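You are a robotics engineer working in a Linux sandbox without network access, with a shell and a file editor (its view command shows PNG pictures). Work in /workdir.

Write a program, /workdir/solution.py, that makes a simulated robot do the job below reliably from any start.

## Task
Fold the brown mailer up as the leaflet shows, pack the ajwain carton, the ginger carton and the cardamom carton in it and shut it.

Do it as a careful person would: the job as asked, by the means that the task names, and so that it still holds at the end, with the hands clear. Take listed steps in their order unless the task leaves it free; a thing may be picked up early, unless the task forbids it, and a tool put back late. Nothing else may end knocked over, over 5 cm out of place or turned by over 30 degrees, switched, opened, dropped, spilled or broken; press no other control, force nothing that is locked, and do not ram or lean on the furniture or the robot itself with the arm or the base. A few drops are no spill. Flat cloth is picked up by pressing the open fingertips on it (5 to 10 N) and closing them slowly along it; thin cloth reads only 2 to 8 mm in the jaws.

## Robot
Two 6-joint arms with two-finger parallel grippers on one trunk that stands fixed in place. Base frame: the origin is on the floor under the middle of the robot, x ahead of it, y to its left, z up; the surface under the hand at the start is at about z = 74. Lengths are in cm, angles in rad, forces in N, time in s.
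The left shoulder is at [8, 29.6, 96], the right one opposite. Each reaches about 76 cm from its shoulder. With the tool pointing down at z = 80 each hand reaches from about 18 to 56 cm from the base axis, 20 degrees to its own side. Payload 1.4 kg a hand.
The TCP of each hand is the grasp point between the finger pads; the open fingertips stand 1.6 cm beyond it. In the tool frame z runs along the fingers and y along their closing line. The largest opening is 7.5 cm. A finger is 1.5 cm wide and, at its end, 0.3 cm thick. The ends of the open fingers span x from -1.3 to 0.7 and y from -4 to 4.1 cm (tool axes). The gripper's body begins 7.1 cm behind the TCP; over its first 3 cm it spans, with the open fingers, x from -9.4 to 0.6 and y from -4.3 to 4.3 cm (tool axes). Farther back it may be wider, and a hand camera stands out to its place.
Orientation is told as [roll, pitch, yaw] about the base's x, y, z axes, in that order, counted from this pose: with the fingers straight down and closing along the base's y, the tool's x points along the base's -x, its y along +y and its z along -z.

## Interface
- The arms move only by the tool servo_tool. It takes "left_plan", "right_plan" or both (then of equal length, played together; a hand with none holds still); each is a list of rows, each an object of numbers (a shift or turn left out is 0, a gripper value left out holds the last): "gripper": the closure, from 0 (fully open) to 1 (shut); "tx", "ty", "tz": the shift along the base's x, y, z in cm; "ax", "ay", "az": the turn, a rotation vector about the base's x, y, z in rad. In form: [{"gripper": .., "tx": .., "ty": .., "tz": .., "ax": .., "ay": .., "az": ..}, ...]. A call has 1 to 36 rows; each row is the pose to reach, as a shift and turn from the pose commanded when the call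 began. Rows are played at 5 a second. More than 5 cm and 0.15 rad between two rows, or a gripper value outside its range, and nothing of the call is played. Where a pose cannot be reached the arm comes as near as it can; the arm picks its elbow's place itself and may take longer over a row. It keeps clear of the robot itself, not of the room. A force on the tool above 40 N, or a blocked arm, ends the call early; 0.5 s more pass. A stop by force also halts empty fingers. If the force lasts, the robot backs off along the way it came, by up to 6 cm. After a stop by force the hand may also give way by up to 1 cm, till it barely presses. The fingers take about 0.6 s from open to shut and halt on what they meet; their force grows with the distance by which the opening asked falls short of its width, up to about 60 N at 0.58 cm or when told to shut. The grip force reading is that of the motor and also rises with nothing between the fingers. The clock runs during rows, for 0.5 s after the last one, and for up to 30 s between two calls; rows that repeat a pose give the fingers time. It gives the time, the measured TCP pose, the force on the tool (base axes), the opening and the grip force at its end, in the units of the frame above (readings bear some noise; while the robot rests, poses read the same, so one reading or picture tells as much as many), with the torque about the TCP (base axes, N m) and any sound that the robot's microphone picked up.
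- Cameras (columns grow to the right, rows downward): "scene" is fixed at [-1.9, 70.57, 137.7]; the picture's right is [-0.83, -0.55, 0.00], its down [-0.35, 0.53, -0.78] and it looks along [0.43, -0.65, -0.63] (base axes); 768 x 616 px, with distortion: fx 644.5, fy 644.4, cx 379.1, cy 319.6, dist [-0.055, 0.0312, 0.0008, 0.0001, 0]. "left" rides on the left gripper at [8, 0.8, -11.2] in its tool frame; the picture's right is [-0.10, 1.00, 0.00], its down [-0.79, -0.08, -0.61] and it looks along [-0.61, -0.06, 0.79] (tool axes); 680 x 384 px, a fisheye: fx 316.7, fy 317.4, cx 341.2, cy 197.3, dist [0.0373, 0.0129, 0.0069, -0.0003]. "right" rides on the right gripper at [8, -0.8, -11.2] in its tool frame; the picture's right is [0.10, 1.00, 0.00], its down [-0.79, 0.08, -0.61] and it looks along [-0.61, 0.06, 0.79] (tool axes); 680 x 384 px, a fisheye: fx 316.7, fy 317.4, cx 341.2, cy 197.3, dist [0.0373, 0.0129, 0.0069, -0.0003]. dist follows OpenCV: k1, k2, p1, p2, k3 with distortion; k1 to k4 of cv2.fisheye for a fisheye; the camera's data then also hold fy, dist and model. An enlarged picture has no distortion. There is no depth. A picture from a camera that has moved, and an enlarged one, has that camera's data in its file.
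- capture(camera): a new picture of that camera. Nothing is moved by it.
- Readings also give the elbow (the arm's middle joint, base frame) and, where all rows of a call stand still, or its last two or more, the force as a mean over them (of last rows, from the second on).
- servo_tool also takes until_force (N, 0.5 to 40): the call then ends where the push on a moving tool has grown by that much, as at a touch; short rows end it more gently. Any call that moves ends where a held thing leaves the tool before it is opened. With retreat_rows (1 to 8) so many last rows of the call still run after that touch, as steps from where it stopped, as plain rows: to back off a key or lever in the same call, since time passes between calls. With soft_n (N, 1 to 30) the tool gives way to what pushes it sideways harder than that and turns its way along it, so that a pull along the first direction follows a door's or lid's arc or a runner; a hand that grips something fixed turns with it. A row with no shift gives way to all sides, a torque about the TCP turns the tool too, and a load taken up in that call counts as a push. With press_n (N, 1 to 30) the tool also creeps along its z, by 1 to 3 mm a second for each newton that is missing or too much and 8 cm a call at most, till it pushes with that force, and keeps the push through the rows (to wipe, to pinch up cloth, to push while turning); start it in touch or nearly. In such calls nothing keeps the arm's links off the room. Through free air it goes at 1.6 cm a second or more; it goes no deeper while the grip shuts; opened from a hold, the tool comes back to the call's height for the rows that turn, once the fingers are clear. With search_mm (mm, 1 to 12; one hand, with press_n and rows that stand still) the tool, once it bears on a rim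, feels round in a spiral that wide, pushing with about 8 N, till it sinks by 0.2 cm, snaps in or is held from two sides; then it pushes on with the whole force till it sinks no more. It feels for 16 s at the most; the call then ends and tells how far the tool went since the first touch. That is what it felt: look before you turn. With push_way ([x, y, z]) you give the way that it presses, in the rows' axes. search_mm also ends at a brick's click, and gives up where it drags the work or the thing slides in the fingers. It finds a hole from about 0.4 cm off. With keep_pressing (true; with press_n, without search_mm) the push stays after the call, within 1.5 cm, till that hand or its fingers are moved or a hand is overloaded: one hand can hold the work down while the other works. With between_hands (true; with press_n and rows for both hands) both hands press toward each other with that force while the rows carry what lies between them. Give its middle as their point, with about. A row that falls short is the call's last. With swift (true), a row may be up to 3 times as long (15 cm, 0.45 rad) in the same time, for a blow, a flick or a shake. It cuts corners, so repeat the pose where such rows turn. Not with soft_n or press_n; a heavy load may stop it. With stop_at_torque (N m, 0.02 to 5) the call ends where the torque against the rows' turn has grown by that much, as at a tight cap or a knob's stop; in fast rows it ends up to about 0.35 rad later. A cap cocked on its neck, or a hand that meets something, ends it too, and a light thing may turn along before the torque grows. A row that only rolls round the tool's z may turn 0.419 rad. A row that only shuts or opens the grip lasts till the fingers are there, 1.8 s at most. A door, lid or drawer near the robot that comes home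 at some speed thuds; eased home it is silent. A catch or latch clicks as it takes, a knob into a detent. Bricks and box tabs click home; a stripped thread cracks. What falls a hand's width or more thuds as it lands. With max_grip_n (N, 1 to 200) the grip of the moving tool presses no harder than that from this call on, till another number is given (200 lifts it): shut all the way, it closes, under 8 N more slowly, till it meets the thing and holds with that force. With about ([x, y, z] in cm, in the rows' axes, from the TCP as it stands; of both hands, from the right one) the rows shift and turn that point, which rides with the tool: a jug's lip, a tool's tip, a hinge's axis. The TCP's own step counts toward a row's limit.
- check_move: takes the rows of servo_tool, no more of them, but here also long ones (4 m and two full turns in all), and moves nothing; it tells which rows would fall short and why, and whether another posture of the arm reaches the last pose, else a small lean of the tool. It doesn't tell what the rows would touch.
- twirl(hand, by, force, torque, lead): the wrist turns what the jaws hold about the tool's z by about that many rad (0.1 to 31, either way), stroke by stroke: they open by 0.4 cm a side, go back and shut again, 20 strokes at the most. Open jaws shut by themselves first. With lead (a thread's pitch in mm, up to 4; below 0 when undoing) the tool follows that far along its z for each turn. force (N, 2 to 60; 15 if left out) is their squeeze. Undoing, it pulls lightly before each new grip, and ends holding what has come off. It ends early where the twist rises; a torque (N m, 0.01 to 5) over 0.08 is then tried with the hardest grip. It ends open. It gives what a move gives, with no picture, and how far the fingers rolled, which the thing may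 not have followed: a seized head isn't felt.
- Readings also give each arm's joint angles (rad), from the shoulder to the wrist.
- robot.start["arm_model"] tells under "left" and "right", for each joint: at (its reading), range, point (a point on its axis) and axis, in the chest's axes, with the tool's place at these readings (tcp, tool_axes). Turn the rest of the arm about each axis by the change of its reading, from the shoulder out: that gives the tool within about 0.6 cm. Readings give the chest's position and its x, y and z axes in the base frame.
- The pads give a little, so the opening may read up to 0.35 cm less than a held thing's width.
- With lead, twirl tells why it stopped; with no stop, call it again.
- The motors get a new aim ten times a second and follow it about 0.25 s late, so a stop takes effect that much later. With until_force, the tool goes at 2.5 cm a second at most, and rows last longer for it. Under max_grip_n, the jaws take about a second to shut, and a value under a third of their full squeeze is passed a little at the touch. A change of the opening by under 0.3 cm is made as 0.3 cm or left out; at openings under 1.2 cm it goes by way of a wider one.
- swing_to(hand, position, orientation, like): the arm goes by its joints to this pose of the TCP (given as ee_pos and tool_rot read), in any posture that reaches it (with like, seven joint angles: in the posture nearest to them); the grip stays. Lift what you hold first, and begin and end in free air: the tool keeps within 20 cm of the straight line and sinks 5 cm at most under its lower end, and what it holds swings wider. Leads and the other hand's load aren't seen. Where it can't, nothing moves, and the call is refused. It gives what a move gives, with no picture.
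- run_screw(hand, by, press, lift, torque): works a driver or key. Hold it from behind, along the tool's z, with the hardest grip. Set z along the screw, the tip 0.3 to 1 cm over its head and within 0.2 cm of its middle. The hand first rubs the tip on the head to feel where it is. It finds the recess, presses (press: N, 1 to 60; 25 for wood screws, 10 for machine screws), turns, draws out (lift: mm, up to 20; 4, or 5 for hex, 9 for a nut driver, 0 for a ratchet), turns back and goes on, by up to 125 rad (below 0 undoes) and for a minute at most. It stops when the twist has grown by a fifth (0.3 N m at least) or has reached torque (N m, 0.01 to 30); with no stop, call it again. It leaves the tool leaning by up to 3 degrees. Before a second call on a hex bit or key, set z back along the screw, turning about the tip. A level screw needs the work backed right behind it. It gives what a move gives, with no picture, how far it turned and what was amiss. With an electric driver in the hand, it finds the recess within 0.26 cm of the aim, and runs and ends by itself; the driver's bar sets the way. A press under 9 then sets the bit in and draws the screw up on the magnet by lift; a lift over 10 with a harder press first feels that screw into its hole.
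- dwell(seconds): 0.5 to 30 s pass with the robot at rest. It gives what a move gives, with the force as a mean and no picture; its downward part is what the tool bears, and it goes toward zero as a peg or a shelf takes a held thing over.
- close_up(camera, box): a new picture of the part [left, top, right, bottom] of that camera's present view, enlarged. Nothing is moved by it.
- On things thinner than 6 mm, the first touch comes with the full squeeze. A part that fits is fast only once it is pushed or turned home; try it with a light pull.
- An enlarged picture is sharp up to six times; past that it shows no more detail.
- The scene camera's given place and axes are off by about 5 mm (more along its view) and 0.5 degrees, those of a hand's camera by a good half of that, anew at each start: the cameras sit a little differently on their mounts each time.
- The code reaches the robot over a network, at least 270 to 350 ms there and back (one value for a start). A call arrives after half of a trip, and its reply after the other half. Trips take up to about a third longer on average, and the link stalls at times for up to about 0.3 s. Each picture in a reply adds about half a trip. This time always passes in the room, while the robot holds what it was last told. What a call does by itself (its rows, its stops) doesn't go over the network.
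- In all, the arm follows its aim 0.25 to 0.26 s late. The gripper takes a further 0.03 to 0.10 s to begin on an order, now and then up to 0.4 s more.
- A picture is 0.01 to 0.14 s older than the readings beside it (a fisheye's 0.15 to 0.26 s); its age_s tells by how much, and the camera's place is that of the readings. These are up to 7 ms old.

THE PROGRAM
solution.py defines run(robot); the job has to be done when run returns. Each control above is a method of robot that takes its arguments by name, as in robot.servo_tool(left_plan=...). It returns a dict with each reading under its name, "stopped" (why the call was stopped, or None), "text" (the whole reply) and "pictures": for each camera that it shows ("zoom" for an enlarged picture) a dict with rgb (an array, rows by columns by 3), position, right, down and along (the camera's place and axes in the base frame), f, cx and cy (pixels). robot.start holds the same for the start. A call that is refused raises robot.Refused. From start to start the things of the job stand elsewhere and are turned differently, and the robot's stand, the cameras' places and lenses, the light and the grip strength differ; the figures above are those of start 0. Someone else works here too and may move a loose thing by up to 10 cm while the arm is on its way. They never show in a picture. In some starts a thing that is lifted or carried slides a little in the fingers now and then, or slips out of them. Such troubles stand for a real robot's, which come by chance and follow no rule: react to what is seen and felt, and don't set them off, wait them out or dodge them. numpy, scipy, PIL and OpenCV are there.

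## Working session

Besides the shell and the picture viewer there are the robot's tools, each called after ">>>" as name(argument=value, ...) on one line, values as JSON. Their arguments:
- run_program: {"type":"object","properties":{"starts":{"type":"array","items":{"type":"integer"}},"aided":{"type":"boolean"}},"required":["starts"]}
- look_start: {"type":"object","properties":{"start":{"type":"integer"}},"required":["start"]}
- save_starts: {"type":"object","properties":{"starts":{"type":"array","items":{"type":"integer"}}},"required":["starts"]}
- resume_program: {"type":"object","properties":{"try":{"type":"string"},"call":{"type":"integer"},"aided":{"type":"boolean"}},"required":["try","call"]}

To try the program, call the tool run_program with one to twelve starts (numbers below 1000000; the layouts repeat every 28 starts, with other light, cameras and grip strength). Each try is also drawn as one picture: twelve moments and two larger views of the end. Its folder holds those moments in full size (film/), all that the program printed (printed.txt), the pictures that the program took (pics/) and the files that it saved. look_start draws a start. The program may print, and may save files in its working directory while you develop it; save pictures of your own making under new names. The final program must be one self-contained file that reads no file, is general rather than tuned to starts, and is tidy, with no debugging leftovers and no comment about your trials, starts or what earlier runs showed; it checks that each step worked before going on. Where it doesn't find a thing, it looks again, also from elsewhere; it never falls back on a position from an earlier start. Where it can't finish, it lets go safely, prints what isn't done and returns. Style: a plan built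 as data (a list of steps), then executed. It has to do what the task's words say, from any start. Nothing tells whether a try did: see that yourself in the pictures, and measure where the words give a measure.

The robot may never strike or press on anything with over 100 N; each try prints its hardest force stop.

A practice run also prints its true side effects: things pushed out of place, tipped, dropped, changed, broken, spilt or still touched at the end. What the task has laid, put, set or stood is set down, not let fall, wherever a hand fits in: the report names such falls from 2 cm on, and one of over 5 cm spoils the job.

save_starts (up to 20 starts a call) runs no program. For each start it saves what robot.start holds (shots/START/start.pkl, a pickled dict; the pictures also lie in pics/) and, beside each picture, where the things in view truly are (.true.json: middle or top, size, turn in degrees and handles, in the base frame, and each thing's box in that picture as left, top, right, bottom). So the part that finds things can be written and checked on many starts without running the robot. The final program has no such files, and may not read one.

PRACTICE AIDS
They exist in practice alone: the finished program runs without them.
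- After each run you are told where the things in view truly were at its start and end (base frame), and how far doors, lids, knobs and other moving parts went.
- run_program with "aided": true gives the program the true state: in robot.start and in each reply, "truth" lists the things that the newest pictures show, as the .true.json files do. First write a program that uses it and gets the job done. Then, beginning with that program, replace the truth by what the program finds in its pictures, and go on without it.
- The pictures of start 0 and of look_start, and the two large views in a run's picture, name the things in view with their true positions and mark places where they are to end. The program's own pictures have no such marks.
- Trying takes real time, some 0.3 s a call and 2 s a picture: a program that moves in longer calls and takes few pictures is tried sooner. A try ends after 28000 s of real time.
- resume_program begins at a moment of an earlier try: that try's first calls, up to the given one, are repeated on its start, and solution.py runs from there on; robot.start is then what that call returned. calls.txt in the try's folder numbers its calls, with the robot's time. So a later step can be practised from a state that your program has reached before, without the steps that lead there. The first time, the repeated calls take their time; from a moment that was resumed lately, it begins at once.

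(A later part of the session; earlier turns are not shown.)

```bash
cd /workdir && sed -n 1,420p src/job.py
```

```text
# ---- The job ----
class Frame:
    """Axes to work in; they may be a mirror image, so that one motion serves both sides."""
    def __init__(self, origin, *axes):
        self.origin, self.A = origin, np.column_stack(axes)

    def p(self, *a): return self.origin + self.A @ vec(*a)
    def d(self, *a): return self.A @ vec(*a)
    def of(self, p): return (p - self.origin) @ self.A
    def tool(self, z, x): return tool(self.d(*z), self.d(*x))

    def way(self, p, R, gap=None, f=(0, 0, 0), off=TIP): return Way(self.p(*p), R, gap, self.d(*f), off)


def crease(box, name, toward=(-1, 0, 0)):
    """The frame of a crease: out along the unfolded panel, along the crease, and the way the panel folds."""
    parent, at, way, _ = PANELS[name]
    R = box.panels()[0][NAMES.index(parent)]
    out = R @ vec(*way, 0)
    along = np.cross(R[:, 2], out)
    return Frame(box.point(parent, *at), out, along * np.sign(along @ toward), R[:, 2])


def stance(hand, inward=0, forward=0, yaw=0):
    """Fingers down, then pointing inward and forward by these angles; yaw swings the camera to the hand's own side."""
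    s = SIDE[hand]
    return tool((tand(forward), -s * tand(inward), -1), (-cosd(yaw), s * sind(yaw), 0))


def pad(R, side, gap, x=0.0):
    """The end of the pad that lies toward side, in the tool frame."""
    return TIP + (x, np.sign(R[:, 1] @ side) * gap / 2, 0)


# Tool poses for the survey: ahead of and beside the blank, height, and the stance.
SURVEY = [(-4, 24, 22, 0, 0, 0), (-4, 14, 20, 10, 0, 70), (4, 20, 13, 0, -10, 100), (0, 0, 12, 25, -8, 85),
          (6, 16, 10, 35, 0, 25), (-7, 14, 9, 50, 20, 10), (-6, 3, 14, 0, 15, 0), (-2, 8, 16, 15, 20, -30)]
# Tool places and stances from which the hands search the table.
SWEEP = [(41, 24, 4, 0, 85), (31, 33, 0, 0, 0), (36, 30, 0, 0, -55), (28, 32, 0, -20, 20), (40, 36, 0, 10, 40)]
HOME = 40, 0, -90            # where the box is folded, its front toward the robot
LEAN = 17                    # the tool's lean toward the robot that fits it between the box's walls


class Hands:
    """Moves that serve all parts of the job."""
    def __init__(self, robot):
        self.bot = Bot(robot)
        self.arm = self.bot.arm
        self.box, self.cartons = None, {}

    def go(self, hand, *ways, **options): self.bot.move({hand: list(ways)}, **options)

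    def wait(self, seconds): self.bot.robot.dwell(seconds=seconds)

    def post(self, hand):
        """Where a hand waits, and looks at the mailer."""
        return Way((41, 24 * SIDE[hand], TABLE + 19), stance(hand, 4, 0, 85), GAPE)

    def park(self): self.bot.move({h: [Way((34, 36 * SIDE[h], TABLE + 22), stance(h, yaw=30), GAPE)] for h in HANDS})

    def eased(self, hand, way):
        """The waypoint, with the tool leaning away from the shoulder as far as the arm needs to reach it."""
        axis = unit(np.cross(way.p - (6, 30 * SIDE[hand], 0), UP))
        for lean in range(0, 50, 4):
            leaning = way.but(R=turn(axis * np.radians(lean)) @ way.R)
            if self.arm[hand].reaches(leaning): return leaning
        return way

    def settle(self, hand, way, within=0.15, rounds=3):
        """Brings the tool to the waypoint, making up for what the readings say it falls short."""
        arm, extra = self.arm[hand], np.zeros(3)
        for _ in range(rounds):
            miss = way.p - arm.tip()
            if norm(miss) < within: break
            extra += 0.8 * miss
            self.go(hand, way.but(extra), hold=1)

    def squeeze(self, hand, way, force, width):
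        """Shuts the jaws with this force; says whether they came to about this width."""
        for _ in range(3):
            self.go(hand, way, hold=4, max_grip_n=force)
            if self.arm[hand].width < width + 0.5: break
        trace(self, f'squeezed {self.arm[hand].width}')
        return abs(self.arm[hand].width - width) < 0.5

    def withdraw(self):
        """Each hand lets go, backs out along its fingers, and goes aside on the robot's side of the work."""
        for hand, arm in self.arm.items():
            try:
                p, R = arm.pose()
                free = Way(p + R @ TIP, R, min(arm.width + 1, GAPE))
                self.go(hand, free, hold=2, max_grip_n=200)
                if SIDE[hand] * p[1] > 20 and p[2] > TABLE + 15: continue
                back = free.but(UP * 2 - R[:, 2] * 7)
                high = Way((31, back.p[1], max(back.p[2], TABLE + 18)), stance(hand, 10, 0, 20))
                self.go(hand, *[w for w in (back, high) if arm.reaches(w)], high.but(p=vec(32, 28 * SIDE[hand], TABLE + 20)))
            except Trouble as why:
                print(f'The {hand} hand did not get clear: {why}')


class Eyes(Hands):
    """Finds the mailer and the cartons, and each arm's true kinematics."""
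    def survey(self):
        start = self.bot.robot.start['pictures']
        self.park()
        before = self.bot.photo('scene')
        first = [self.bot.photo(h) for h in HANDS]
        box, score = spot_blank([before] + first + [View(start['scene'])] * (self.box is None))
        if score < 0.5: raise Trouble('the blank is not in view')
        self.box = box = fit([before], box, dict(x=3, y=3, yaw=6), reaches=(24, 12, 6, 3))[0]
        middle, views = box.point('base', 0, 4), []
        for hand in HANDS:
            s, arm = SIDE[hand], self.arm[hand]
            for ahead, beside, height, *angles in SURVEY:
                p = np.clip(middle[0] + ahead, 32, 48), s * np.clip(s * middle[1] + beside, -2, 32), TABLE + height
                way = Way(p, stance(hand, *angles), GAPE)
                if arm.reaches(way):
                    self.go(hand, way, hold=1)
                    views.append(self.bot.photo(hand))
            self.park()
        after = self.bot.photo('scene')
        gain, loss = likeness([after], box) - likeness([before], box)
        log('  survey', gain, loss, likeness([before], box))
        if loss - gain > 0.04 * likeness([before], box)[0]: raise Trouble('the blank was moved during the survey')
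        self.box = self.calibrate(views, box)
        for name in CARTONS:
            found = find_carton(after, name)
            if found is not None: self.cartons[name] = found

    def calibrate(self, views, box):
        seen = []
        for v in views:
            _, (shift,), (edges,), solution = fit([v], box, {}, play=(2.0, 0.08), reaches=(40, 30, 20, 12, 8, 4, 3))
            scale = np.repeat((2.0, 0.08), 3)
            spread = np.linalg.inv(solution.jac.T @ solution.jac) * np.outer(scale, scale) + np.diag(np.repeat((0.08, 0.003), 3) ** 2)
            if edges.found.sum() > 60: seen.append((v, v.moved(shift), np.linalg.cholesky(np.linalg.inv(spread)).T))
        prior = np.r_[.02, .02, .02, .06, .03, .04, 1.2, .5, .3, .006, .015, .005, .3, .3, .3, .005, .005, .005]
        scale = np.r_[1.0, 1.0, 0.8, prior, prior]

        def misses(y):
            x = y * scale
            Q, out = spin(x[2]), []
            part = dict(zip(HANDS, x[3:].reshape(2, -1)))
            chain = {h: self.arm[h].told.adjusted(part[h]) for h in HANDS}
            for v, fitted, weight in seen:
                at, axes = v.placed(chain[v.hand].fk(v.q), part[v.hand][12:])
                at = Q.T @ (at - box.origin - (*x[:2], 0)) + box.origin
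                m = weight @ np.r_[at - fitted.at, rotvec((axes @ Q).T @ fitted.axes)]
                out.append(m / (1 + (m @ m) / 30) ** 0.25)
            return np.r_[np.concatenate(out), y]
        solution = least_squares(misses, np.zeros(len(scale)), max_nfev=30)
        x = solution.x * scale
        log('  calib', np.round(norm(solution.fun[:-len(scale)].reshape(-1, 6), axis=1)).astype(int))
        for h, part in zip(HANDS, x[3:].reshape(2, -1)):
            arm = self.arm[h]
            arm.true, arm.mount = arm.told.adjusted(part), part[12:]
            p, R = arm.true.fk(arm.goal)
            arm.aim = Way(p + R @ TIP, R, arm.aim.gap)
        return box.changed(dict(x=x[0], y=x[1], yaw=x[2]))

    def locate(self, views, box):
        """The box's pose: near the given one, or else wherever within 12 cm its shape suits best."""
        refine = lambda guess: fit(views, guess, dict(x=2, y=2, yaw=5), reaches=(20, 12, 6))[0]
        box = refine(box)
        card, table = likeness(views, box)
        if table < 0.03 * card: return box
        far = box
        for step, count, swing in ((4, 3, (0,)), (2, 1, (-30, -20, -10, 0, 10, 20, 30)), (1, 1, (-5, 0, 5))):
            shifts = step * np.arange(-count, count + 1)
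            far = likeliest(views, [far.changed(dict(x=x, y=y, yaw=a)) for x in shifts for y in shifts for a in swing])
        return likeliest(views, [box, refine(far)])

    def look(self, expected=()):
        """Both hands look at the mailer, for its pose and for the creases that should now stand as expected."""
        self.bot.move({h: [self.post(h)] for h in HANDS}, hold=1)
        views, expected = [self.bot.photo(h) for h in HANDS], dict(expected)
        keep(self, views, expected)
        box = self.locate(views, self.box.but(expected))
        for name, angle in expected.items():
            doubt = lambda a: 4 * abs(a - angle) + 150 * (a != angle)
            box[name] = max([angle, *range(-30 * (name == 'lid'), 125, 5)], key=lambda a: likeness(views, box.but({name: a})) @ (1, -1) - doubt(a))
        loose = {name: 1.5 for name in ('front', 'back', 'lid') if box[name] and not box['left outer']}
        self.box = fit(views, box, {**loose, **dict.fromkeys(expected, 3), 'x': 1, 'y': 1, 'yaw': 2}, reaches=(8, 5, 3))[0]
        card, table = likeness(views, self.box)
        report(self, card, table)
        if card < 4000 or table > 0.1 * card: raise Trouble('the mailer does not look as it should')

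    def spot(self, name):
        """Where a carton lies, roughly: from the scene camera, or else as the hands sweep the table."""
        def views():
            yield self.bot.photo('scene')
            for x, y, *angles in SWEEP:
                self.bot.move({h: [Way((x, y * SIDE[h], TABLE + 21), stance(h, *angles), GAPE)] for h in HANDS}, hold=1)
                yield from map(self.bot.photo, HANDS)
        for view in views():
            found = find_carton(view, name)
            if found is not None: return found
        raise Trouble(f'the {name} carton is not in view')


class Packer(Eyes):
    """Handles the cartons."""
    @staticmethod
    def hand_for(pose): return 'left' if pose[1] > 0 else 'right'

    def astride(self, hand, pose, leans=(LEAN, 8, 0, -8, -16, 26, 35)):
        """The open jaws round a carton that lies on the table, with the first lean that works; or None."""
        along = spin(pose[2])[:, 0]
        along *= np.sign(along[:2] @ (pose[:2] - (6, 30 * SIDE[hand])))
        for lean in leans:
            for d in (along, -along):
                way = Way((*pose[:2], TABLE + 0.25 + abs(lean) / 80), tool(tand(lean) * d - UP, -d), GAPE)
                if all(self.arm[hand].reaches(way.but(UP * z), 0.1) for z in (0, 7)): return way

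    def seek(self, name):
        """Finds a carton from close by, from several sides if need be; returns the hand that saw it."""
        for again in (False, True):
            if again or name not in self.cartons: self.cartons[name] = self.spot(name)
            pose = self.cartons[name]
            hand = self.hand_for(pose)
            grip = self.astride(hand, pose)
            for R in [grip.R] * bool(grip) + [stance(hand, yaw=yaw) for yaw in (0, 70, -60, 110)]:
                ways = (Way(vec(*pose[:2], TABLE + z) + unit(R[:, 0] * (1, 1, 0)) * back, R, GAPE) for back, z in ((7, 7), (2, 9), (15, 10), (24, 12)))
                way = next(filter(self.arm[hand].reaches, ways), None)
                if not way: continue
                self.go(hand, self.eased(hand, way.but(UP * 4)), way, hold=1)
                found = find_carton(self.bot.photo(hand), name)
                report_carton(self, name, found)
                if found is not None:
                    self.cartons[name] = found
                    return hand if norm(found[:2] - pose[:2]) < 4 else self.seek(name)
        raise Trouble(f'the {name} carton is not to be made out')

    def draw_in(self, hand, name):
        """A fingertip on top of a carton that the jaws cannot get at draws it to where they can."""
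        pose, arm = self.cartons[name], self.arm[hand]
        top = vec(*pose[:2], TABLE + CARTONS[name][2] + 0.2)
        pull = unit(vec(42, np.clip(abs(pose[1]), 30, 44) * SIDE[hand], top[2]) - top)
        ways = (self.eased(hand, Way(top + UP * 6, stance(hand, 0, forward, yaw), 0)) for forward, yaw in ((0, 0), (-10, 85), (-25, 85)))
        way = next((w.but(p=top) for w in ways if arm.reaches(w) and arm.reaches(w.but(p=top))), None)
        if not way: raise Trouble(f'the {name} carton is out of reach')
        self.go(hand, way.but(UP * 6), way.but(UP * 1.5))
        self.go(hand, way, way.but(f=-6 * UP), way.but(f=2.5 * pull - 6 * UP), way.but(7 * pull, f=2.5 * pull - 6 * UP), step=1.2, hold=1)
        self.go(hand, way.but(7 * pull), way.but(7 * pull + 6 * UP))
        pose[:2] += 7 * pull[:2]

    def in_jaws(self, hand, name, bottom):
        """Where the held carton is, from the fingertips; None if the camera cannot make it out."""
        if abs(self.arm[hand].width - CARTONS[name][1]) > 0.5: raise Trouble(f'the {name} carton is not in the jaws')
        tip = self.arm[hand].tip()
        found = find_carton(self.bot.photo(hand), name, tip[2] - bottom)
        log('  in jaws', None if found is None else np.r_[found[:2] - tip[:2], found[2]], self.arm[hand].width)
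        return None if found is None else vec(*found[:2] - tip[:2], 0) @ self.arm[hand].pose()[1]

    def pick(self, hand, name, way):
        """Takes a carton gently and lifts it a little; returns the fingertips' height over its bottom, and its place in the jaws."""
        self.go(hand, way.but(UP * 3.5))
        self.settle(hand, way.but(UP * 3.5), rounds=1)
        self.go(hand, way, step=1.5, hold=1)
        self.settle(hand, way, 0.25, 1)
        held = self.squeeze(hand, self.arm[hand].aim.but(gap=0), 8, CARTONS[name][1] - 0.05)
        bottom = self.arm[hand].tip()[2] - TABLE
        if not held or bottom > 1.2: raise Trouble(f'the jaws missed the {name} carton')
        self.go(hand, way.but(UP * 2, gap=0), step=1.5, hold=1, carrying=True)
        return bottom, self.in_jaws(hand, name, bottom)

    def put(self, hand, name, way, room):
        """Sets the held carton down at the waypoint, opens the jaws by so much, and rises."""
        self.go(hand, way.but(UP * 2.5, gap=0), step=2, hold=1, carrying=True)
        self.settle(hand, way.but(UP * 2.5, gap=0), rounds=2)
        way = self.arm[hand].aim.but(UP * -2.5)
        self.go(hand, way.but(f=-1.0 * UP), step=0.8, hold=2)
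        trace(self, 'put')
        self.go(hand, way.but(gap=CARTONS[name][1] + room), hold=3, max_grip_n=200)
        self.go(hand, way.but(UP * 3, gap=CARTONS[name][1] + room), step=1.5)

    def free_spot(self, hand, name):
        """A pose on bare table at this hand's side, clear of the folding and of the other cartons."""
        self.go(hand, Way((33, 42 * SIDE[hand], TABLE + 20), stance(hand, 0, -8, 0), GAPE), hold=1)
        views = [self.bot.photo(camera) for camera in (hand, 'scene')]
        patch = np.stack(np.meshgrid(np.arange(-5.5, 6), np.arange(-4, 5), [TABLE]), -1).reshape(-1, 3)
        others = [pose for other, pose in self.cartons.items() if other != name]

        def cost(spot):
            bare = np.any([is_table(v.colour(v.pixel(patch + (*spot, 0)))) for v in views], 0).mean()
            crowd = sum(max(0, 12 - norm(pose[:2] - spot)) for pose in others)
            return 30 * (1 - bare) + 4 * crowd + abs(abs(spot[1]) - 46) + abs(spot[0] - 38) / 4
        return vec(*min(((x, y * SIDE[hand]) for x in range(36, 56, 2) for y in (43, 46, 49)), key=cost), 0)

    def clear(self, name):
        """Sets a carton aside, unless it lies clear of the folding and ready to be taken."""
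        for _ in range(5):
            hand = self.seek(name)
            pose = self.cartons[name]
            aside = abs(pose[1]) > 41.5 or norm(pose[:2] - HOME[:2]) > 42
            if aside and self.astride(hand, pose, [LEAN]): return hand
            if not self.astride(hand, pose):
                self.draw_in(hand, name)
                continue
            spot = self.free_spot(hand, name)
            way = self.astride(self.seek(name), self.cartons[name])
            if not way: continue
            bottom, _ = self.pick(hand, name, way)
            along = unit(-way.R[:, 0] * (1, 1, 0))
            there = Way((*spot[:2], TABLE + bottom), spin(-atand(along[1], along[0])) @ way.R, 0)
            self.go(hand, way.but(UP * 3.5, gap=0), there.but(UP * 3.5), step=2.5, carrying=True)
            self.put(hand, name, there, 2)
            self.cartons[name] = spot
        raise Trouble(f'the {name} carton does not get to a free place')

    def set_aside(self, name):
        for other in set(CARTONS) - set(self.cartons): self.cartons[other] = self.spot(other)
        self.clear(name)
        self.bot.move({h: [self.post(h)] for h in HANDS})

    def within(self, u, z, gap):
        """The tool in the box, its jaws closing along it."""
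        F = Frame(self.box.origin, *spin(self.box['yaw']).T)
        return F.way((u, 0.4, z), F.tool((0, tand(LEAN), -1), (0, -1, 0)), gap)

    def doorway(self, hand, gap):
        """The way in, from this hand's side and over the front corner."""
        return [self.within(-u * SIDE[hand], z, gap).but(spin(self.box['yaw']) @ (0, -4, 0)) for u, z in ((22, 11), (8, 11.5))]

    def shove(self, hand, start, end, gap):
        """Shut fingers go down beside a carton in the box, and push it along as they move and open."""
        self.go(hand, self.within(start, 3.5, 0), hold=1)
        self.settle(hand, self.within(start, 3.5, 0), rounds=1)
        self.go(hand, self.within(start, 0.9, 0), step=1.5)
        self.go(hand, self.within(end, 0.9, 0), self.within(end, 0.9, gap / 2), self.within(end, 0.9, gap), step=0.7, hold=3)
        self.settle(hand, self.within(end, 0.9, gap), rounds=1)
        trace(self, 'shoved')
        self.go(hand, self.within(end - 0.5 * (not gap), 1.2, 0), self.within(end - 0.5 * (not gap), 4, 0), step=1.5)

    def leave_box(self, hand):
        u = (self.arm[hand].aim.p - self.box.origin) @ spin(self.box['yaw'])[:, 0]
        self.go(hand, self.within(u, 9, None).but(spin(self.box['yaw']) @ (0, -1.5, 0)), *self.doorway(hand, None)[::-1])

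    def make_room(self):
        """The jaws part the two cartons in the box, for the third."""
        hand = self.hand_for(self.cartons['cardamom'])
        self.go(hand, *self.doorway(hand, 0), self.within(1.4, 10, 0))
        self.shove(hand, 1.4, -0.1, 4.7)
        self.leave_box(hand)

    def pack(self, name, u, pushed_to=None):
        """Sets a carton down in the box, so far along it."""
        for last in (False, False, True):
            hand = self.clear(name)
            way = self.astride(hand, self.cartons[name], [LEAN])
            bottom, seat = self.pick(hand, name, way)
            door = self.doorway(hand, 0)
            self.go(hand, way.but(UP * 3.5, gap=0), door[0].but(UP * -7), door[0], step=2.5, hold=1, carrying=True)
            now = self.in_jaws(hand, name, bottom)
            if last or now is None or (abs(now[0]) < 1.5 and (seat is None or norm(now - seat) < 0.6)): break
            self.go(hand, door[0].but(UP * -7), way.but(UP * 3.5, gap=0), step=2.5, carrying=True)
            self.put(hand, name, way, 2)
        there = self.within(u, CARD + bottom, 0)
        if now is not None: there = there.but(-(there.R @ now) * (1, 1, 0))
        self.go(hand, door[1], there.but(UP * 9.5), step=2.5, carrying=True)
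        self.put(hand, name, there, 0.5)
        if pushed_to: self.shove(hand, u - 4, pushed_to - CARTONS[name][1] / 2 - 0.5, 0)
        self.leave_box(hand)


class Folder(Packer):
    """Folds the mailer."""
    def drag(self, goal, spots, posture):
        """Two fingertips press on the card at their spots, and take the box to the goal."""
        by = {k: goal[k] - self.box[k] for k in ('x', 'y', 'yaw')}
        stages = [self.box.changed({k: d * t for k, d in by.items()}) for t in np.linspace(0, 1, 9)]
        paths = {}
        for h, spot in spots.items():
            P = np.array([b.point('base', *spot, CARD + 0.1) for b in stages])
            heading = np.gradient(P, axis=0)
            pull = 5.5 * heading / (norm(heading, axis=1)[:, None] + 0.02) - 10 * UP
            paths[h] = [Way(p, posture(h, p, b), 0, f) for p, b, f in zip(P, stages, pull)]
        self.bot.move({h: [p[0].but(UP * z, f=(0, 0, 0)) for z in (10, 2)] for h, p in paths.items()})
        self.bot.move({h: [p[0].but(f=(0, 0, 0)), p[0].but(f=-10 * UP)] + p for h, p in paths.items()}, step=1.5, hold=2)
        self.bot.move({h: [p[-1].but(UP * z, f=(0, 0, -f), p=self.arm[h].tip()) for z, f in ((0, 6), (0.5, 0), (10, 0))]
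                       for h, p in paths.items()})
        self.box = goal

    def place(self, x, y, yaw):
        """Slides the flat blank to this pose, with a hand on either side of its middle."""
        for _ in range(6):
            self.look()
            by = np.clip(1.1 * wrap(yaw - self.box['yaw']), -68, 68)
            if norm(self.box.origin[:2] - (x, y)) < 1.5 and abs(by) < 6: return
            goal = self.box.changed(dict(yaw=by))
            goal = goal.changed(dict(zip('xy', vec(x, y, 0) + spin(yaw) @ vec(0, 3, 0) - goal.point('base', 0, 3))))
            spots = {h: (0, 3) + (spin(-self.box['yaw'] - by / 2) @ vec(0, 12 * SIDE[h], 0))[:2] for h in HANDS}
            self.drag(goal, spots, lambda h, p, b: stance(h, 12, np.interp(p[0], (44, 60), (0, 26)), 55))
        raise Trouble('the blank does not slide to its place')

    def lay_across(self):
        side = 1 if cosd(self.box['yaw']) < 0 else -1
        self.place(41, 7 * side, -90 - 70 * side)

    def hands(self):
        """The hand on the front wall's side, and the hand on the lid's."""
        return HANDS if cosd(self.box['yaw']) < 0 else HANDS[::-1]

    def by_front(self, hand, box, gap, height, lean=17):
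        """The jaws astride the front wall, toward this hand's end of it."""
        u = SIDE[hand] * spin(box['yaw'])[:, 0]
        return Way(box.point('base', -4 * SIDE[hand], -5.7, height), tool(tand(lean) * u - UP, -u), gap)

    def clasp(self, hand, lean=35, height=5.3, via=()):
        """This hand takes the box by its front wall."""
        way = lambda gap, z: self.by_front(hand, self.box, gap, z, lean)
        self.go(hand, *via, self.eased(hand, way(5, 11)), way(5, height))
        if not self.squeeze(hand, way(0, height), 30, CARD): raise Trouble('the jaws missed the front wall')

    def unclasp(self, hand):
        way = self.arm[hand].aim.but(gap=4.5)
        self.go(hand, way, hold=2, max_grip_n=200)
        self.go(hand, self.eased(hand, way.but(UP * 6)))
```

```bash
cd /workdir && sed -n 420,733p src/job.py
```

```text
        self.go(hand, self.eased(hand, way.but(UP * 6)))

    def by_corner(self, hand): return self.side(hand).way((15, -7, 14), stance(hand, 20, 0, 85))

    def round_lid(self):
        """The way of the hand on the lid's side to the base, past the raised lid."""
        F = crease(self.box, 'front')
        return [F.way(p, F.tool((0, 0, -1), (0, 1, 0))) for p in ((-27, 17, 20), (-5, 17, 20), (-5.5, 4, 13))]

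    def turn_to_face(self):
        """Takes the box by its front wall and turns it till that wall faces the robot."""
        hand, by = self.hands()[1], vec(*HOME) - [self.box[k] for k in ('x', 'y', 'yaw')]
        by[2] = wrap(by[2])
        stages = [self.box.changed(dict(zip(('x', 'y', 'yaw'), by * t))) for t in np.linspace(0, 1, 9)]
        self.clasp(hand, LEAN, 5, self.round_lid() * int(abs(by[2]) > 40))
        self.go(hand, *[self.by_front(hand, b, 0, 5) for b in stages], step=2, hold=1)
        self.box = stages[-1]
        self.unclasp(hand)
        self.go(hand, self.by_corner(hand))

    def hold(self, hand, p, R, via=()):
        """Shut fingers press the base down at p."""
        way = Way(p + UP * 0.25, R, 0)
        way = self.eased(hand, way)
        self.go(hand, *[self.eased(hand, w) for w in (*via, way.but(UP * 10), way.but(UP * 2))])
        self.go(hand, way, way.but(f=-22 * UP), step=1.0)

    def unhold(self, hand, height=10):
        free = self.arm[hand].aim.but(f=(0, 0, 0))
        self.go(hand, free, *[self.eased(hand, free.but(UP * z)) for z in (1.5, height)])

    def prise(self, hand, F, length, along, angle=36):
        """Starts a flat flap: one finger presses at its crease, the other squeezes its edge, and the hand rolls it up."""
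        slant = lambda a: F.tool((sind(a - 2.3), 0, -cosd(a - 2.3)), (0, 1, 0))

        def way(a, span, z=0, press=0, gap=GAPE):
            r, off = length - span, pad(slant(0), F.d(-1, 0, 0), span)
            return F.way((r * cosd(a), along, CARD / 2 + r * sind(a) + z), slant(a), gap, (0, 0, -press), off)
        span = GAPE - 1.3
        self.go(hand, way(0, span, 10), way(0, span, 1.5), hold=1)
        self.go(hand, way(0, span), way(0, span, 0, 20), step=1.0)
        self.squeeze(hand, way(0, span, 0, 20, 5), 14, span + 0.2)
        span = self.arm[hand].width
        self.go(hand, *[way(a, span, 0, 20, 5) for a in np.linspace(0, angle, 9)], hold=10)
        trace(self, 'prised')
        self.go(hand, *[way(a, span, 0, 20, 5) for a in (angle - 10, angle - 18)])
        self.go(hand, way(angle - 18, span, 0, 20), hold=2, max_grip_n=200)
        self.go(hand, way(angle - 18, span), way(angle - 18, span, 1.5).but(F.d(0.8, 0, 0)), way(0, span, 10))

    def arc(self, F, along, knots, R, gap=0, behind=0.3):
        """Waypoints for a fingertip behind a panel. Each knot: the panel's angle, the radius, the push on its face,
        and the push toward its crease."""
        ways = []
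        for one, two in zip(knots, knots[1:]):
            for a, r, face, inward in np.linspace(one, two, 2 + int(abs(two[0] - one[0]) / 8))[bool(ways):]:
                Q = turn(vec(0, -np.radians(a), 0))
                ways.append(F.way(Q @ vec(r, along, -behind), R(a), gap, Q @ vec(-inward, 0, face)))
        return ways

    def slip_under(self, hand, F, length, along, R):
        """Shut fingers slide along the table, under the raised edge of a flap."""
        way = lambda r, z, f=(0, 0, 0): F.way((length + r, along, z), R, 0, f)
        self.go(hand, way(3, 9), way(1.6, 1.2))
        self.go(hand, way(1.3, 0.15, (0, 0, -2)), way(-1, 0.15, (-3, 0, -1)), step=0.7)
        trace(self, 'under')

    def start_front(self):
        hand, holder = self.hands()
        F = crease(self.box, 'front')
        self.hold(holder, F.p(-10.5, 3, 0), F.tool((tand(48), 0, -1), (0, 1, 0)))
        self.prise(hand, F, 7.25, 4)
        self.unhold(holder)

    def hold_behind(self, holder):
        """The hand on the front's side presses the base, leaning away from the back wall."""
        B = crease(self.box, 'back')
        self.hold(holder, B.p(-6.5, -2, 0), B.tool((tand(54), 0, -1), (0, 1, 0)))

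    def start_tuck(self):
        holder, hand = self.hands()
        F = crease(self.box, 'tuck')
        self.go(hand, F.way((0, 3, 10), F.tool((0, 0, -1), (0, 1, 0)), GAPE))
        self.hold_behind(holder)
        self.prise(hand, F, 6.59, 2)
        self.unhold(holder)

    def overfold(self, hand, F, along, R, angle=143):
        """A fingertip behind a wall takes it on, past upright, holds it there till the crease has set, and lets it back."""
        arc = lambda *knots: self.arc(F, along, knots, lambda a: R)
        far = (angle, 6.1, 11.5, 0)
        ways = arc((70, 6, 3.5, 0), (128, 6.1, 3.5, 0), far)
        self.go(hand, *ways, step=1.5)
        way = ways[-1]
        for _ in range(3):
            r, _, z = F.of(self.arm[hand].tip())
            short = angle - 3 - atand(z, r)
            trace(self, f'short {short:.1f}')
            if short < 1.0: break
            way = way.but(f=way.f * (1 + min(0.5 * short / norm(way.f), 0.3)))
            self.go(hand, way, hold=2)
        self.wait(12)
        trace(self, 'held')
        self.go(hand, *arc(far, (128, 6.1, 3.5, 0), (100, 6, 0.5, 0), (60, 6, 0, 0)), step=1.5)
        self.go(hand, F.way((12, along + 1, 8), R))

    def raise_back(self):
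        holder, hand = self.hands()
        F = crease(self.box, 'back')
        R = F.tool((-1, -0.5, -0.78), (0, 1, 0))
        arc = lambda *knots: self.arc(F, 2, knots, lambda a: R)
        self.go(hand, F.way((27, 2, 12), R, 0))
        self.hold_behind(holder)
        if self.box['back'] < 30:
            self.slip_under(hand, F, 24.85, 2, R)
            self.go(hand, *arc((1.5, 23.7, 0, 2), (12, 23.5, 0.7, 0), (40, 23.1, 1, 0), (115, 23.1, 1, 0), (50, 23.1, 0, 0)), step=3.5)
        self.go(hand, *arc((45, 20, 0, 0), (45, 6, 0, 0), (70, 6, 3.5, 0)), step=2.5)
        self.overfold(hand, F, 2, R)
        self.go(hand, F.way((24, 3, 14), R))
        self.unhold(holder, 4)
        self.go(holder, self.arm[holder].aim.but(F.d(-12, 0, 7)))

    def raise_front(self):
        hand, holder = self.hands()
        F = crease(self.box, 'front')
        R = F.tool((-1, 0, -0.7), (0, 1, 0))
        self.go(hand, F.way((10, 3, 8), R, 0))
        self.hold(holder, F.p(-8.2, -3, 0), F.tool((0, 0, -1), (0, 1, 0)), self.round_lid())
        if self.box['front'] < 30: self.slip_under(hand, F, 7.25, 3, R)
        self.go(hand, *self.arc(F, 3, [(6, 6.2, 1, 3), (25, 6.1, 4.5, 3), (50, 6, 3.5, 0), (70, 6, 3.5, 0)], lambda a: R), step=1.5)
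        self.overfold(hand, F, 3, R)
        self.unhold(holder)
        self.go(holder, *self.round_lid()[::-1])

    def side(self, hand):
        """The box's axes as seen from this hand's side: outward, toward the lid, and up."""
        R = spin(self.box['yaw'])
        return Frame(self.box.origin, -SIDE[hand] * R[:, 0], R[:, 1], UP)

    def steady(self, hand):
        """This hand reaches in between the walls and holds the base down."""
        S = self.side(hand)
        R = S.tool((0, tand(LEAN), -1), (0, -1, 0))
        self.hold(hand, S.p(5.3, -0.7, CARD / 2), R, [S.way((13, -4, 13), R, 0)] * int(S.of(self.arm[hand].tip())[0] > 10))

    def unsteady(self, hand):
        self.unhold(hand, 11)
        self.go(hand, self.arm[hand].aim.but(self.side(hand).d(10, -4, 3)))

    def fold_ear(self, hand, wall):
        S, name = self.side(hand), f'{hand} {wall} ear'
        R, F = S.tool((-1, 0, -1.15), (0, -0.1, 1)), crease(self.box, name, UP)
        arc = lambda *knots: [w.but(UP * (TABLE + 2.1 - w.p[2])) for w in self.arc(F, 5.65 + 2, knots, lambda a: R, behind=0.55)]
        begin = (min(self.box[name], 20) - 28, 4.6, 0, 0)
        start = arc(begin, (0, 4.2, 0, 0))[0].but(gap=0)
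        self.go(hand, S.way((22, -4, 14), S.tool((-0.5, 0, -1), (0, -1, 0)), 0), S.way((21, 0, 8), R))
        self.steady(OTHER[hand])
        self.go(hand, start.but(S.d(7, 0, 1)), start)
        self.go(hand, *arc(begin, (begin[0] + 24, 4.3, 0, 0), (20, 4.3, 1.7, 0), (90, 4.4, 1.7, 0), (150, 4.3, 1.7, 0)), step=1.5)
        trace(self, 'over')
        self.wait(4)
        self.go(hand, *arc((150, 4.3, 1.7, 0), (120, 4.4, 0, 0), (60, 4.6, 0, 0)), step=1.5)
        self.go(hand, S.way((19, 0, 5), R))
        self.go(hand, S.way((22, -4, 14), S.tool((-0.5, 0, -1), (0, -1, 0))))
        self.unsteady(OTHER[hand])

    def true_up(self, hand):
        """Nudges the back and the front in from outside, till they stand upright."""
        S = self.side(hand)
        R = S.tool((-1, 0, -0.85), (0, -0.1, 1))
        self.go(hand, S.way((22, -4, 14), S.tool((-0.5, 0, -1), (0, -1, 0)), 0), S.way((20, -2, 10), R))
        self.steady(OTHER[hand])
        for s in (1, -1):
            way = lambda u, v, z, f=0: S.way((u, v * s, z), R, 0, (0, -f * s, 0))
            self.go(hand, way(19, 4, 6), way(17, 9, 4.5), way(8, 8.8, 4))
            self.go(hand, way(8, 7.2, 4), way(8, 6.2, 4, 3), step=1, hold=2)
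            trace(self, 'nudged')
            self.go(hand, way(8, 8.5, 4), way(17, 9, 4.5))
        self.go(hand, S.way((22, -4, 14), S.tool((-0.5, 0, -1), (0, -1, 0))))
        self.unsteady(OTHER[hand])

    def fold_side(self, hand):
        self.get_under(hand)
        self.steady(OTHER[hand])
        self.roll_side(hand)
        locked = self.lock_side(hand)
        self.unsteady(OTHER[hand])
        if not locked: raise Trouble(f'the tabs of the {hand} side did not click')

    def get_under(self, hand):
        """The other hand lifts the box by its front, and a finger gets under the side's flap."""
        S, holder = self.side(hand), OTHER[hand]
        under = lambda u, z: S.way((u, -2.8, z), S.tool((-sind(55), 0.3, -cosd(55)), (0, -1, 0)), 0)
        self.go(hand, under(26, 14), under(28, 9), under(27.5, 1))
        self.clasp(holder, LEAN, 5, [self.by_corner(holder)])
        self.go(holder, self.by_front(holder, self.box, 0, 7), hold=1)
        self.go(hand, under(27, 0.4), under(24, 0.4), step=1.5)
        self.go(holder, self.by_front(holder, self.box, 0, 5.1), step=1, hold=1)
        self.unclasp(holder)
        trace(self, 'under')

    def roll_side(self, hand):
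        S, F, v = self.side(hand), crease(self.box, f'{hand} outer'), 2.8
        R = lambda tilt, lean=40: S.tool((-sind(tilt), tand(lean), -cosd(tilt)), (0, -1, 0))
        self.go(hand, *self.arc(F, -v, [(2, 14.1, 0, 0), (14, 14, 1, 0), (40, 13.8, 1, 0), (100, 13.6, 1, 0)],
                                  lambda a: R(55, np.interp(a, (15, 70), (17, 40)))), step=2.5)
        trace(self, 'up')
        ways = []
        for angle, r, tilt, gap in ((115, 5.9, 50, 1), (140, 5.7, 28, 6.5), (165, 5.5, 15, 7.5), (190, 5.5, 10, 7.2),
                                    (215, 5.5, 5, 5.6), (238, 5.6, 0, 4), (255, 5.7, 0, 2.6)):
            Q = turn(vec(0, -np.radians(angle), 0))
            p = vec(9.5, v, 7.9) + Q @ vec(r, 0, -0.5)
            ways.append(S.way(p, R(tilt), gap, Q @ vec(0, 0, 2.4 * (angle < 200)), pad(R(tilt), S.d(-1, 0, 0), gap)))
        for way in ways: self.go(hand, way, step=1.5)
        trace(self, 'rolled')

    def lock_side(self, hand):
        """The jaws squeeze the inner wall home, and the root of a finger presses its tabs into their slots."""
        S, arm, clicks = self.side(hand), self.arm[hand], self.bot.clicks
        R = S.tool((0, tand(40), -1), (0, -1, 0))
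        foot = lambda gap, f=0: S.way((9.4, -2.3, 7.7 if f else 8.7), R, gap, (0, 0, -f), (0.5, 0, -5.9))
        self.go(hand, foot(2.6))
        for _ in range(8):
            self.go(hand, foot(0), hold=7)
            home = arm.width < 1.1
            self.go(hand, foot(arm.width + 0.5), hold=3)
            trace(self, ang(self, hand))
            if home: break
        for gap, f in ((1.35, 16), (0, 20), (1.35, 20), (0, 26), (1.35, 26), (0, 26), (1.35, 26)):
            if self.bot.clicks > clicks: break
            self.go(hand, foot(gap, f), hold=6)
            trace(self, f'pressed {f} ' + ang(self, hand))
        self.go(hand, foot(1.4, 12), hold=3)
        self.go(hand, foot(1.4), foot(4), hold=2)
        self.go(hand, foot(4).but(S.d(0, -3, 8)), foot(4).but(S.d(12, -5, 11)))
        return self.bot.clicks > clicks

    def fold_wing(self, hand):
        """One finger takes the wing round, the other gets behind the lid, and the jaws crease it."""
        S, F, holder = self.side(hand), crease(self.box, f'{hand} wing', UP), OTHER[hand]

        def way(out, n, gap=GAPE, ahead=0):
            R = F.tool((-1, -tand(35), -tand(ahead)), (0, 1, 0))
            return F.way((out, 19.0, n), R, gap, off=pad(R, F.d(0, 0, 1), gap)).but(UP * 0.5)
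        aside = S.way((21, -4, 16), S.tool((-0.5, 0, -1), (0, -1, 0)), 0)
        self.go(hand, aside, way(11, 6, 0))
        self.clasp(holder, via=[self.by_corner(holder)])
        self.go(hand, way(9, -2.5, 0, 10), way(4.7, -2.5, 0, 10))
        self.go(hand, *[way(*w) for w in ((4.5, 2, 0, 5), (3.6, 4.8, 4), (2, 5.8), (0, 5.6), (-2, 4.7), (-3.5, 3.8))], step=0.8)
        self.go(hand, way(-4.2, 3.0, 4.5), way(-4.5, 2.1, 2.3), step=0.7, hold=2)
        trace(self, f'creased {self.arm[hand].width}')
        self.wait(10)
        self.go(hand, way(-4.2, 3.0, 4.5), way(-2.5, 4.6), way(1, 5.5), way(6, 6.5), step=1.5)
        self.go(hand, way(11, 6, 0), aside)
        self.unclasp(holder)
        self.go(holder, self.by_corner(holder))

    def fold_tuck(self, hand):
        """The jaws take the tuck flap from the side and turn it on its crease."""
        S, holder, first = self.side(hand), OTHER[hand], self.box['tuck']
        F = crease(self.box, 'tuck', S.d(1, 0, 0))

        def way(angle, gap, u=6.0, push=0):
            Q = turn(vec(0, -np.radians(angle), 0))
            return F.way(Q @ (4.2, u, 0), F.tool(Q @ (-0.6, -1, 0), Q @ (1, 0, 0)), gap, Q @ (0, 0, push))
        aside = S.way((20, -2, 19), S.tool((-0.5, 0, -1), (0, -1, 0)), 5)
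        self.clasp(holder, via=[self.by_corner(holder)])
        self.go(hand, aside, way(first, 5, 13).but(UP))
        self.go(hand, way(first, 5).but(UP), step=2)
        if not self.squeeze(hand, way(first, 0).but(UP), 15, CARD): raise Trouble('the jaws missed the tuck flap')
        self.go(hand, *[way(a, 0, push=2) for a in np.linspace(first, 104, 14)], hold=10)
        trace(self, 'folded')
        self.go(hand, *[way(a, 0) for a in np.linspace(104, 60, 7)])
        self.go(hand, way(60, 3), hold=2, max_grip_n=200)
        self.go(hand, way(60, 3, 14), step=2)
        self.go(hand, aside)
        self.unclasp(holder)
        self.go(holder, self.by_corner(holder))

    def pin(self, hand):
        """This hand presses on the top of its side wall, clear of the lid's way."""
        S = self.side(hand)
        way = lambda u, z, f=0: S.way((u, -3.6, z), S.tool((-1, 0.15, -1.1), (0, -1, 0)), 0, (0, 0, -f))
        self.go(hand, way(18, 14), way(9.4, 8.8), hold=1)
        self.settle(hand, way(9.4, 8.8))
        self.go(hand, way(9.4, 7.9), way(9.4, 7.9, 19), step=1, hold=1)
        trace(self, 'pinned')
        if self.arm[hand].tip()[2] < TABLE + 6.5: raise Trouble('the finger missed the top of the side wall')

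    def close_lid(self, hand):
        """One finger bends the tuck flap down, the other comes behind the lid, and they lead the flap in."""
        S, holder, lid, tuck = self.side(hand), OTHER[hand], self.box['lid'], self.box['tuck']
        pitched = lambda pitch: S.tool((-0.85, tand(pitch), -1), (1, 0, 0))

        def on_tuck(lid, tuck, r, gap, push=0.0, off=0.0):
            p, R = self.box.but(dict(lid=lid, tuck=tuck)).point('tuck', 0, 23.91 + r, -off), pitched(0)
            return Way(p, R, gap, push * S.d(0, sind(lid), -cosd(lid)), pad(R, S.d(0, -1, 0), gap, 0.7))

        def on_lid(lid, gap, pitch, push=2.0):
            p, R = self.box.but(dict(lid=lid)).point('lid', 0, 20.1, 0), pitched(pitch)
            return Way(p, R, gap, -push * S.d(0, cosd(lid), sind(lid)), pad(R, S.d(0, 1, 0), gap, 0.7))
        self.pin(holder)
        above = self.eased(hand, on_tuck(lid, tuck, 5.6, 0, 0, 1.5).but(UP))
        self.go(hand, S.way((16, 4, 25), S.tool((-0.9, 0.1, -1), (1, -0.5, 0)), 0), above)
        self.settle(hand, above)
        for knot in ((lid, tuck, 5.6, 0), (0, 62, 5.4, GAPE, 1), (8, 85, 5.2, GAPE, 2.5), (12, 105, 5, 6.5, 3.5), (18, 120, 4.7, 5, 3)):
            self.go(hand, on_tuck(*knot), step=1, hold=1)
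            trace(self)
        for knot in ((30, 4.2, 10), (45, 4.2, 25), (58, 4.2, 38), (68, 4.5, 30), (70, GAPE, 8), (90, GAPE, 5), (90, GAPE, 5, 8)):
            self.go(hand, on_lid(*knot), step=1, hold=1)
            trace(self)
        self.wait(8)
        self.go(hand, on_lid(90, GAPE, 5, 0), on_lid(90, GAPE, 5, 0).but(UP * 8))
        self.go(hand, self.post(hand))
        self.unhold(holder, 6)
```

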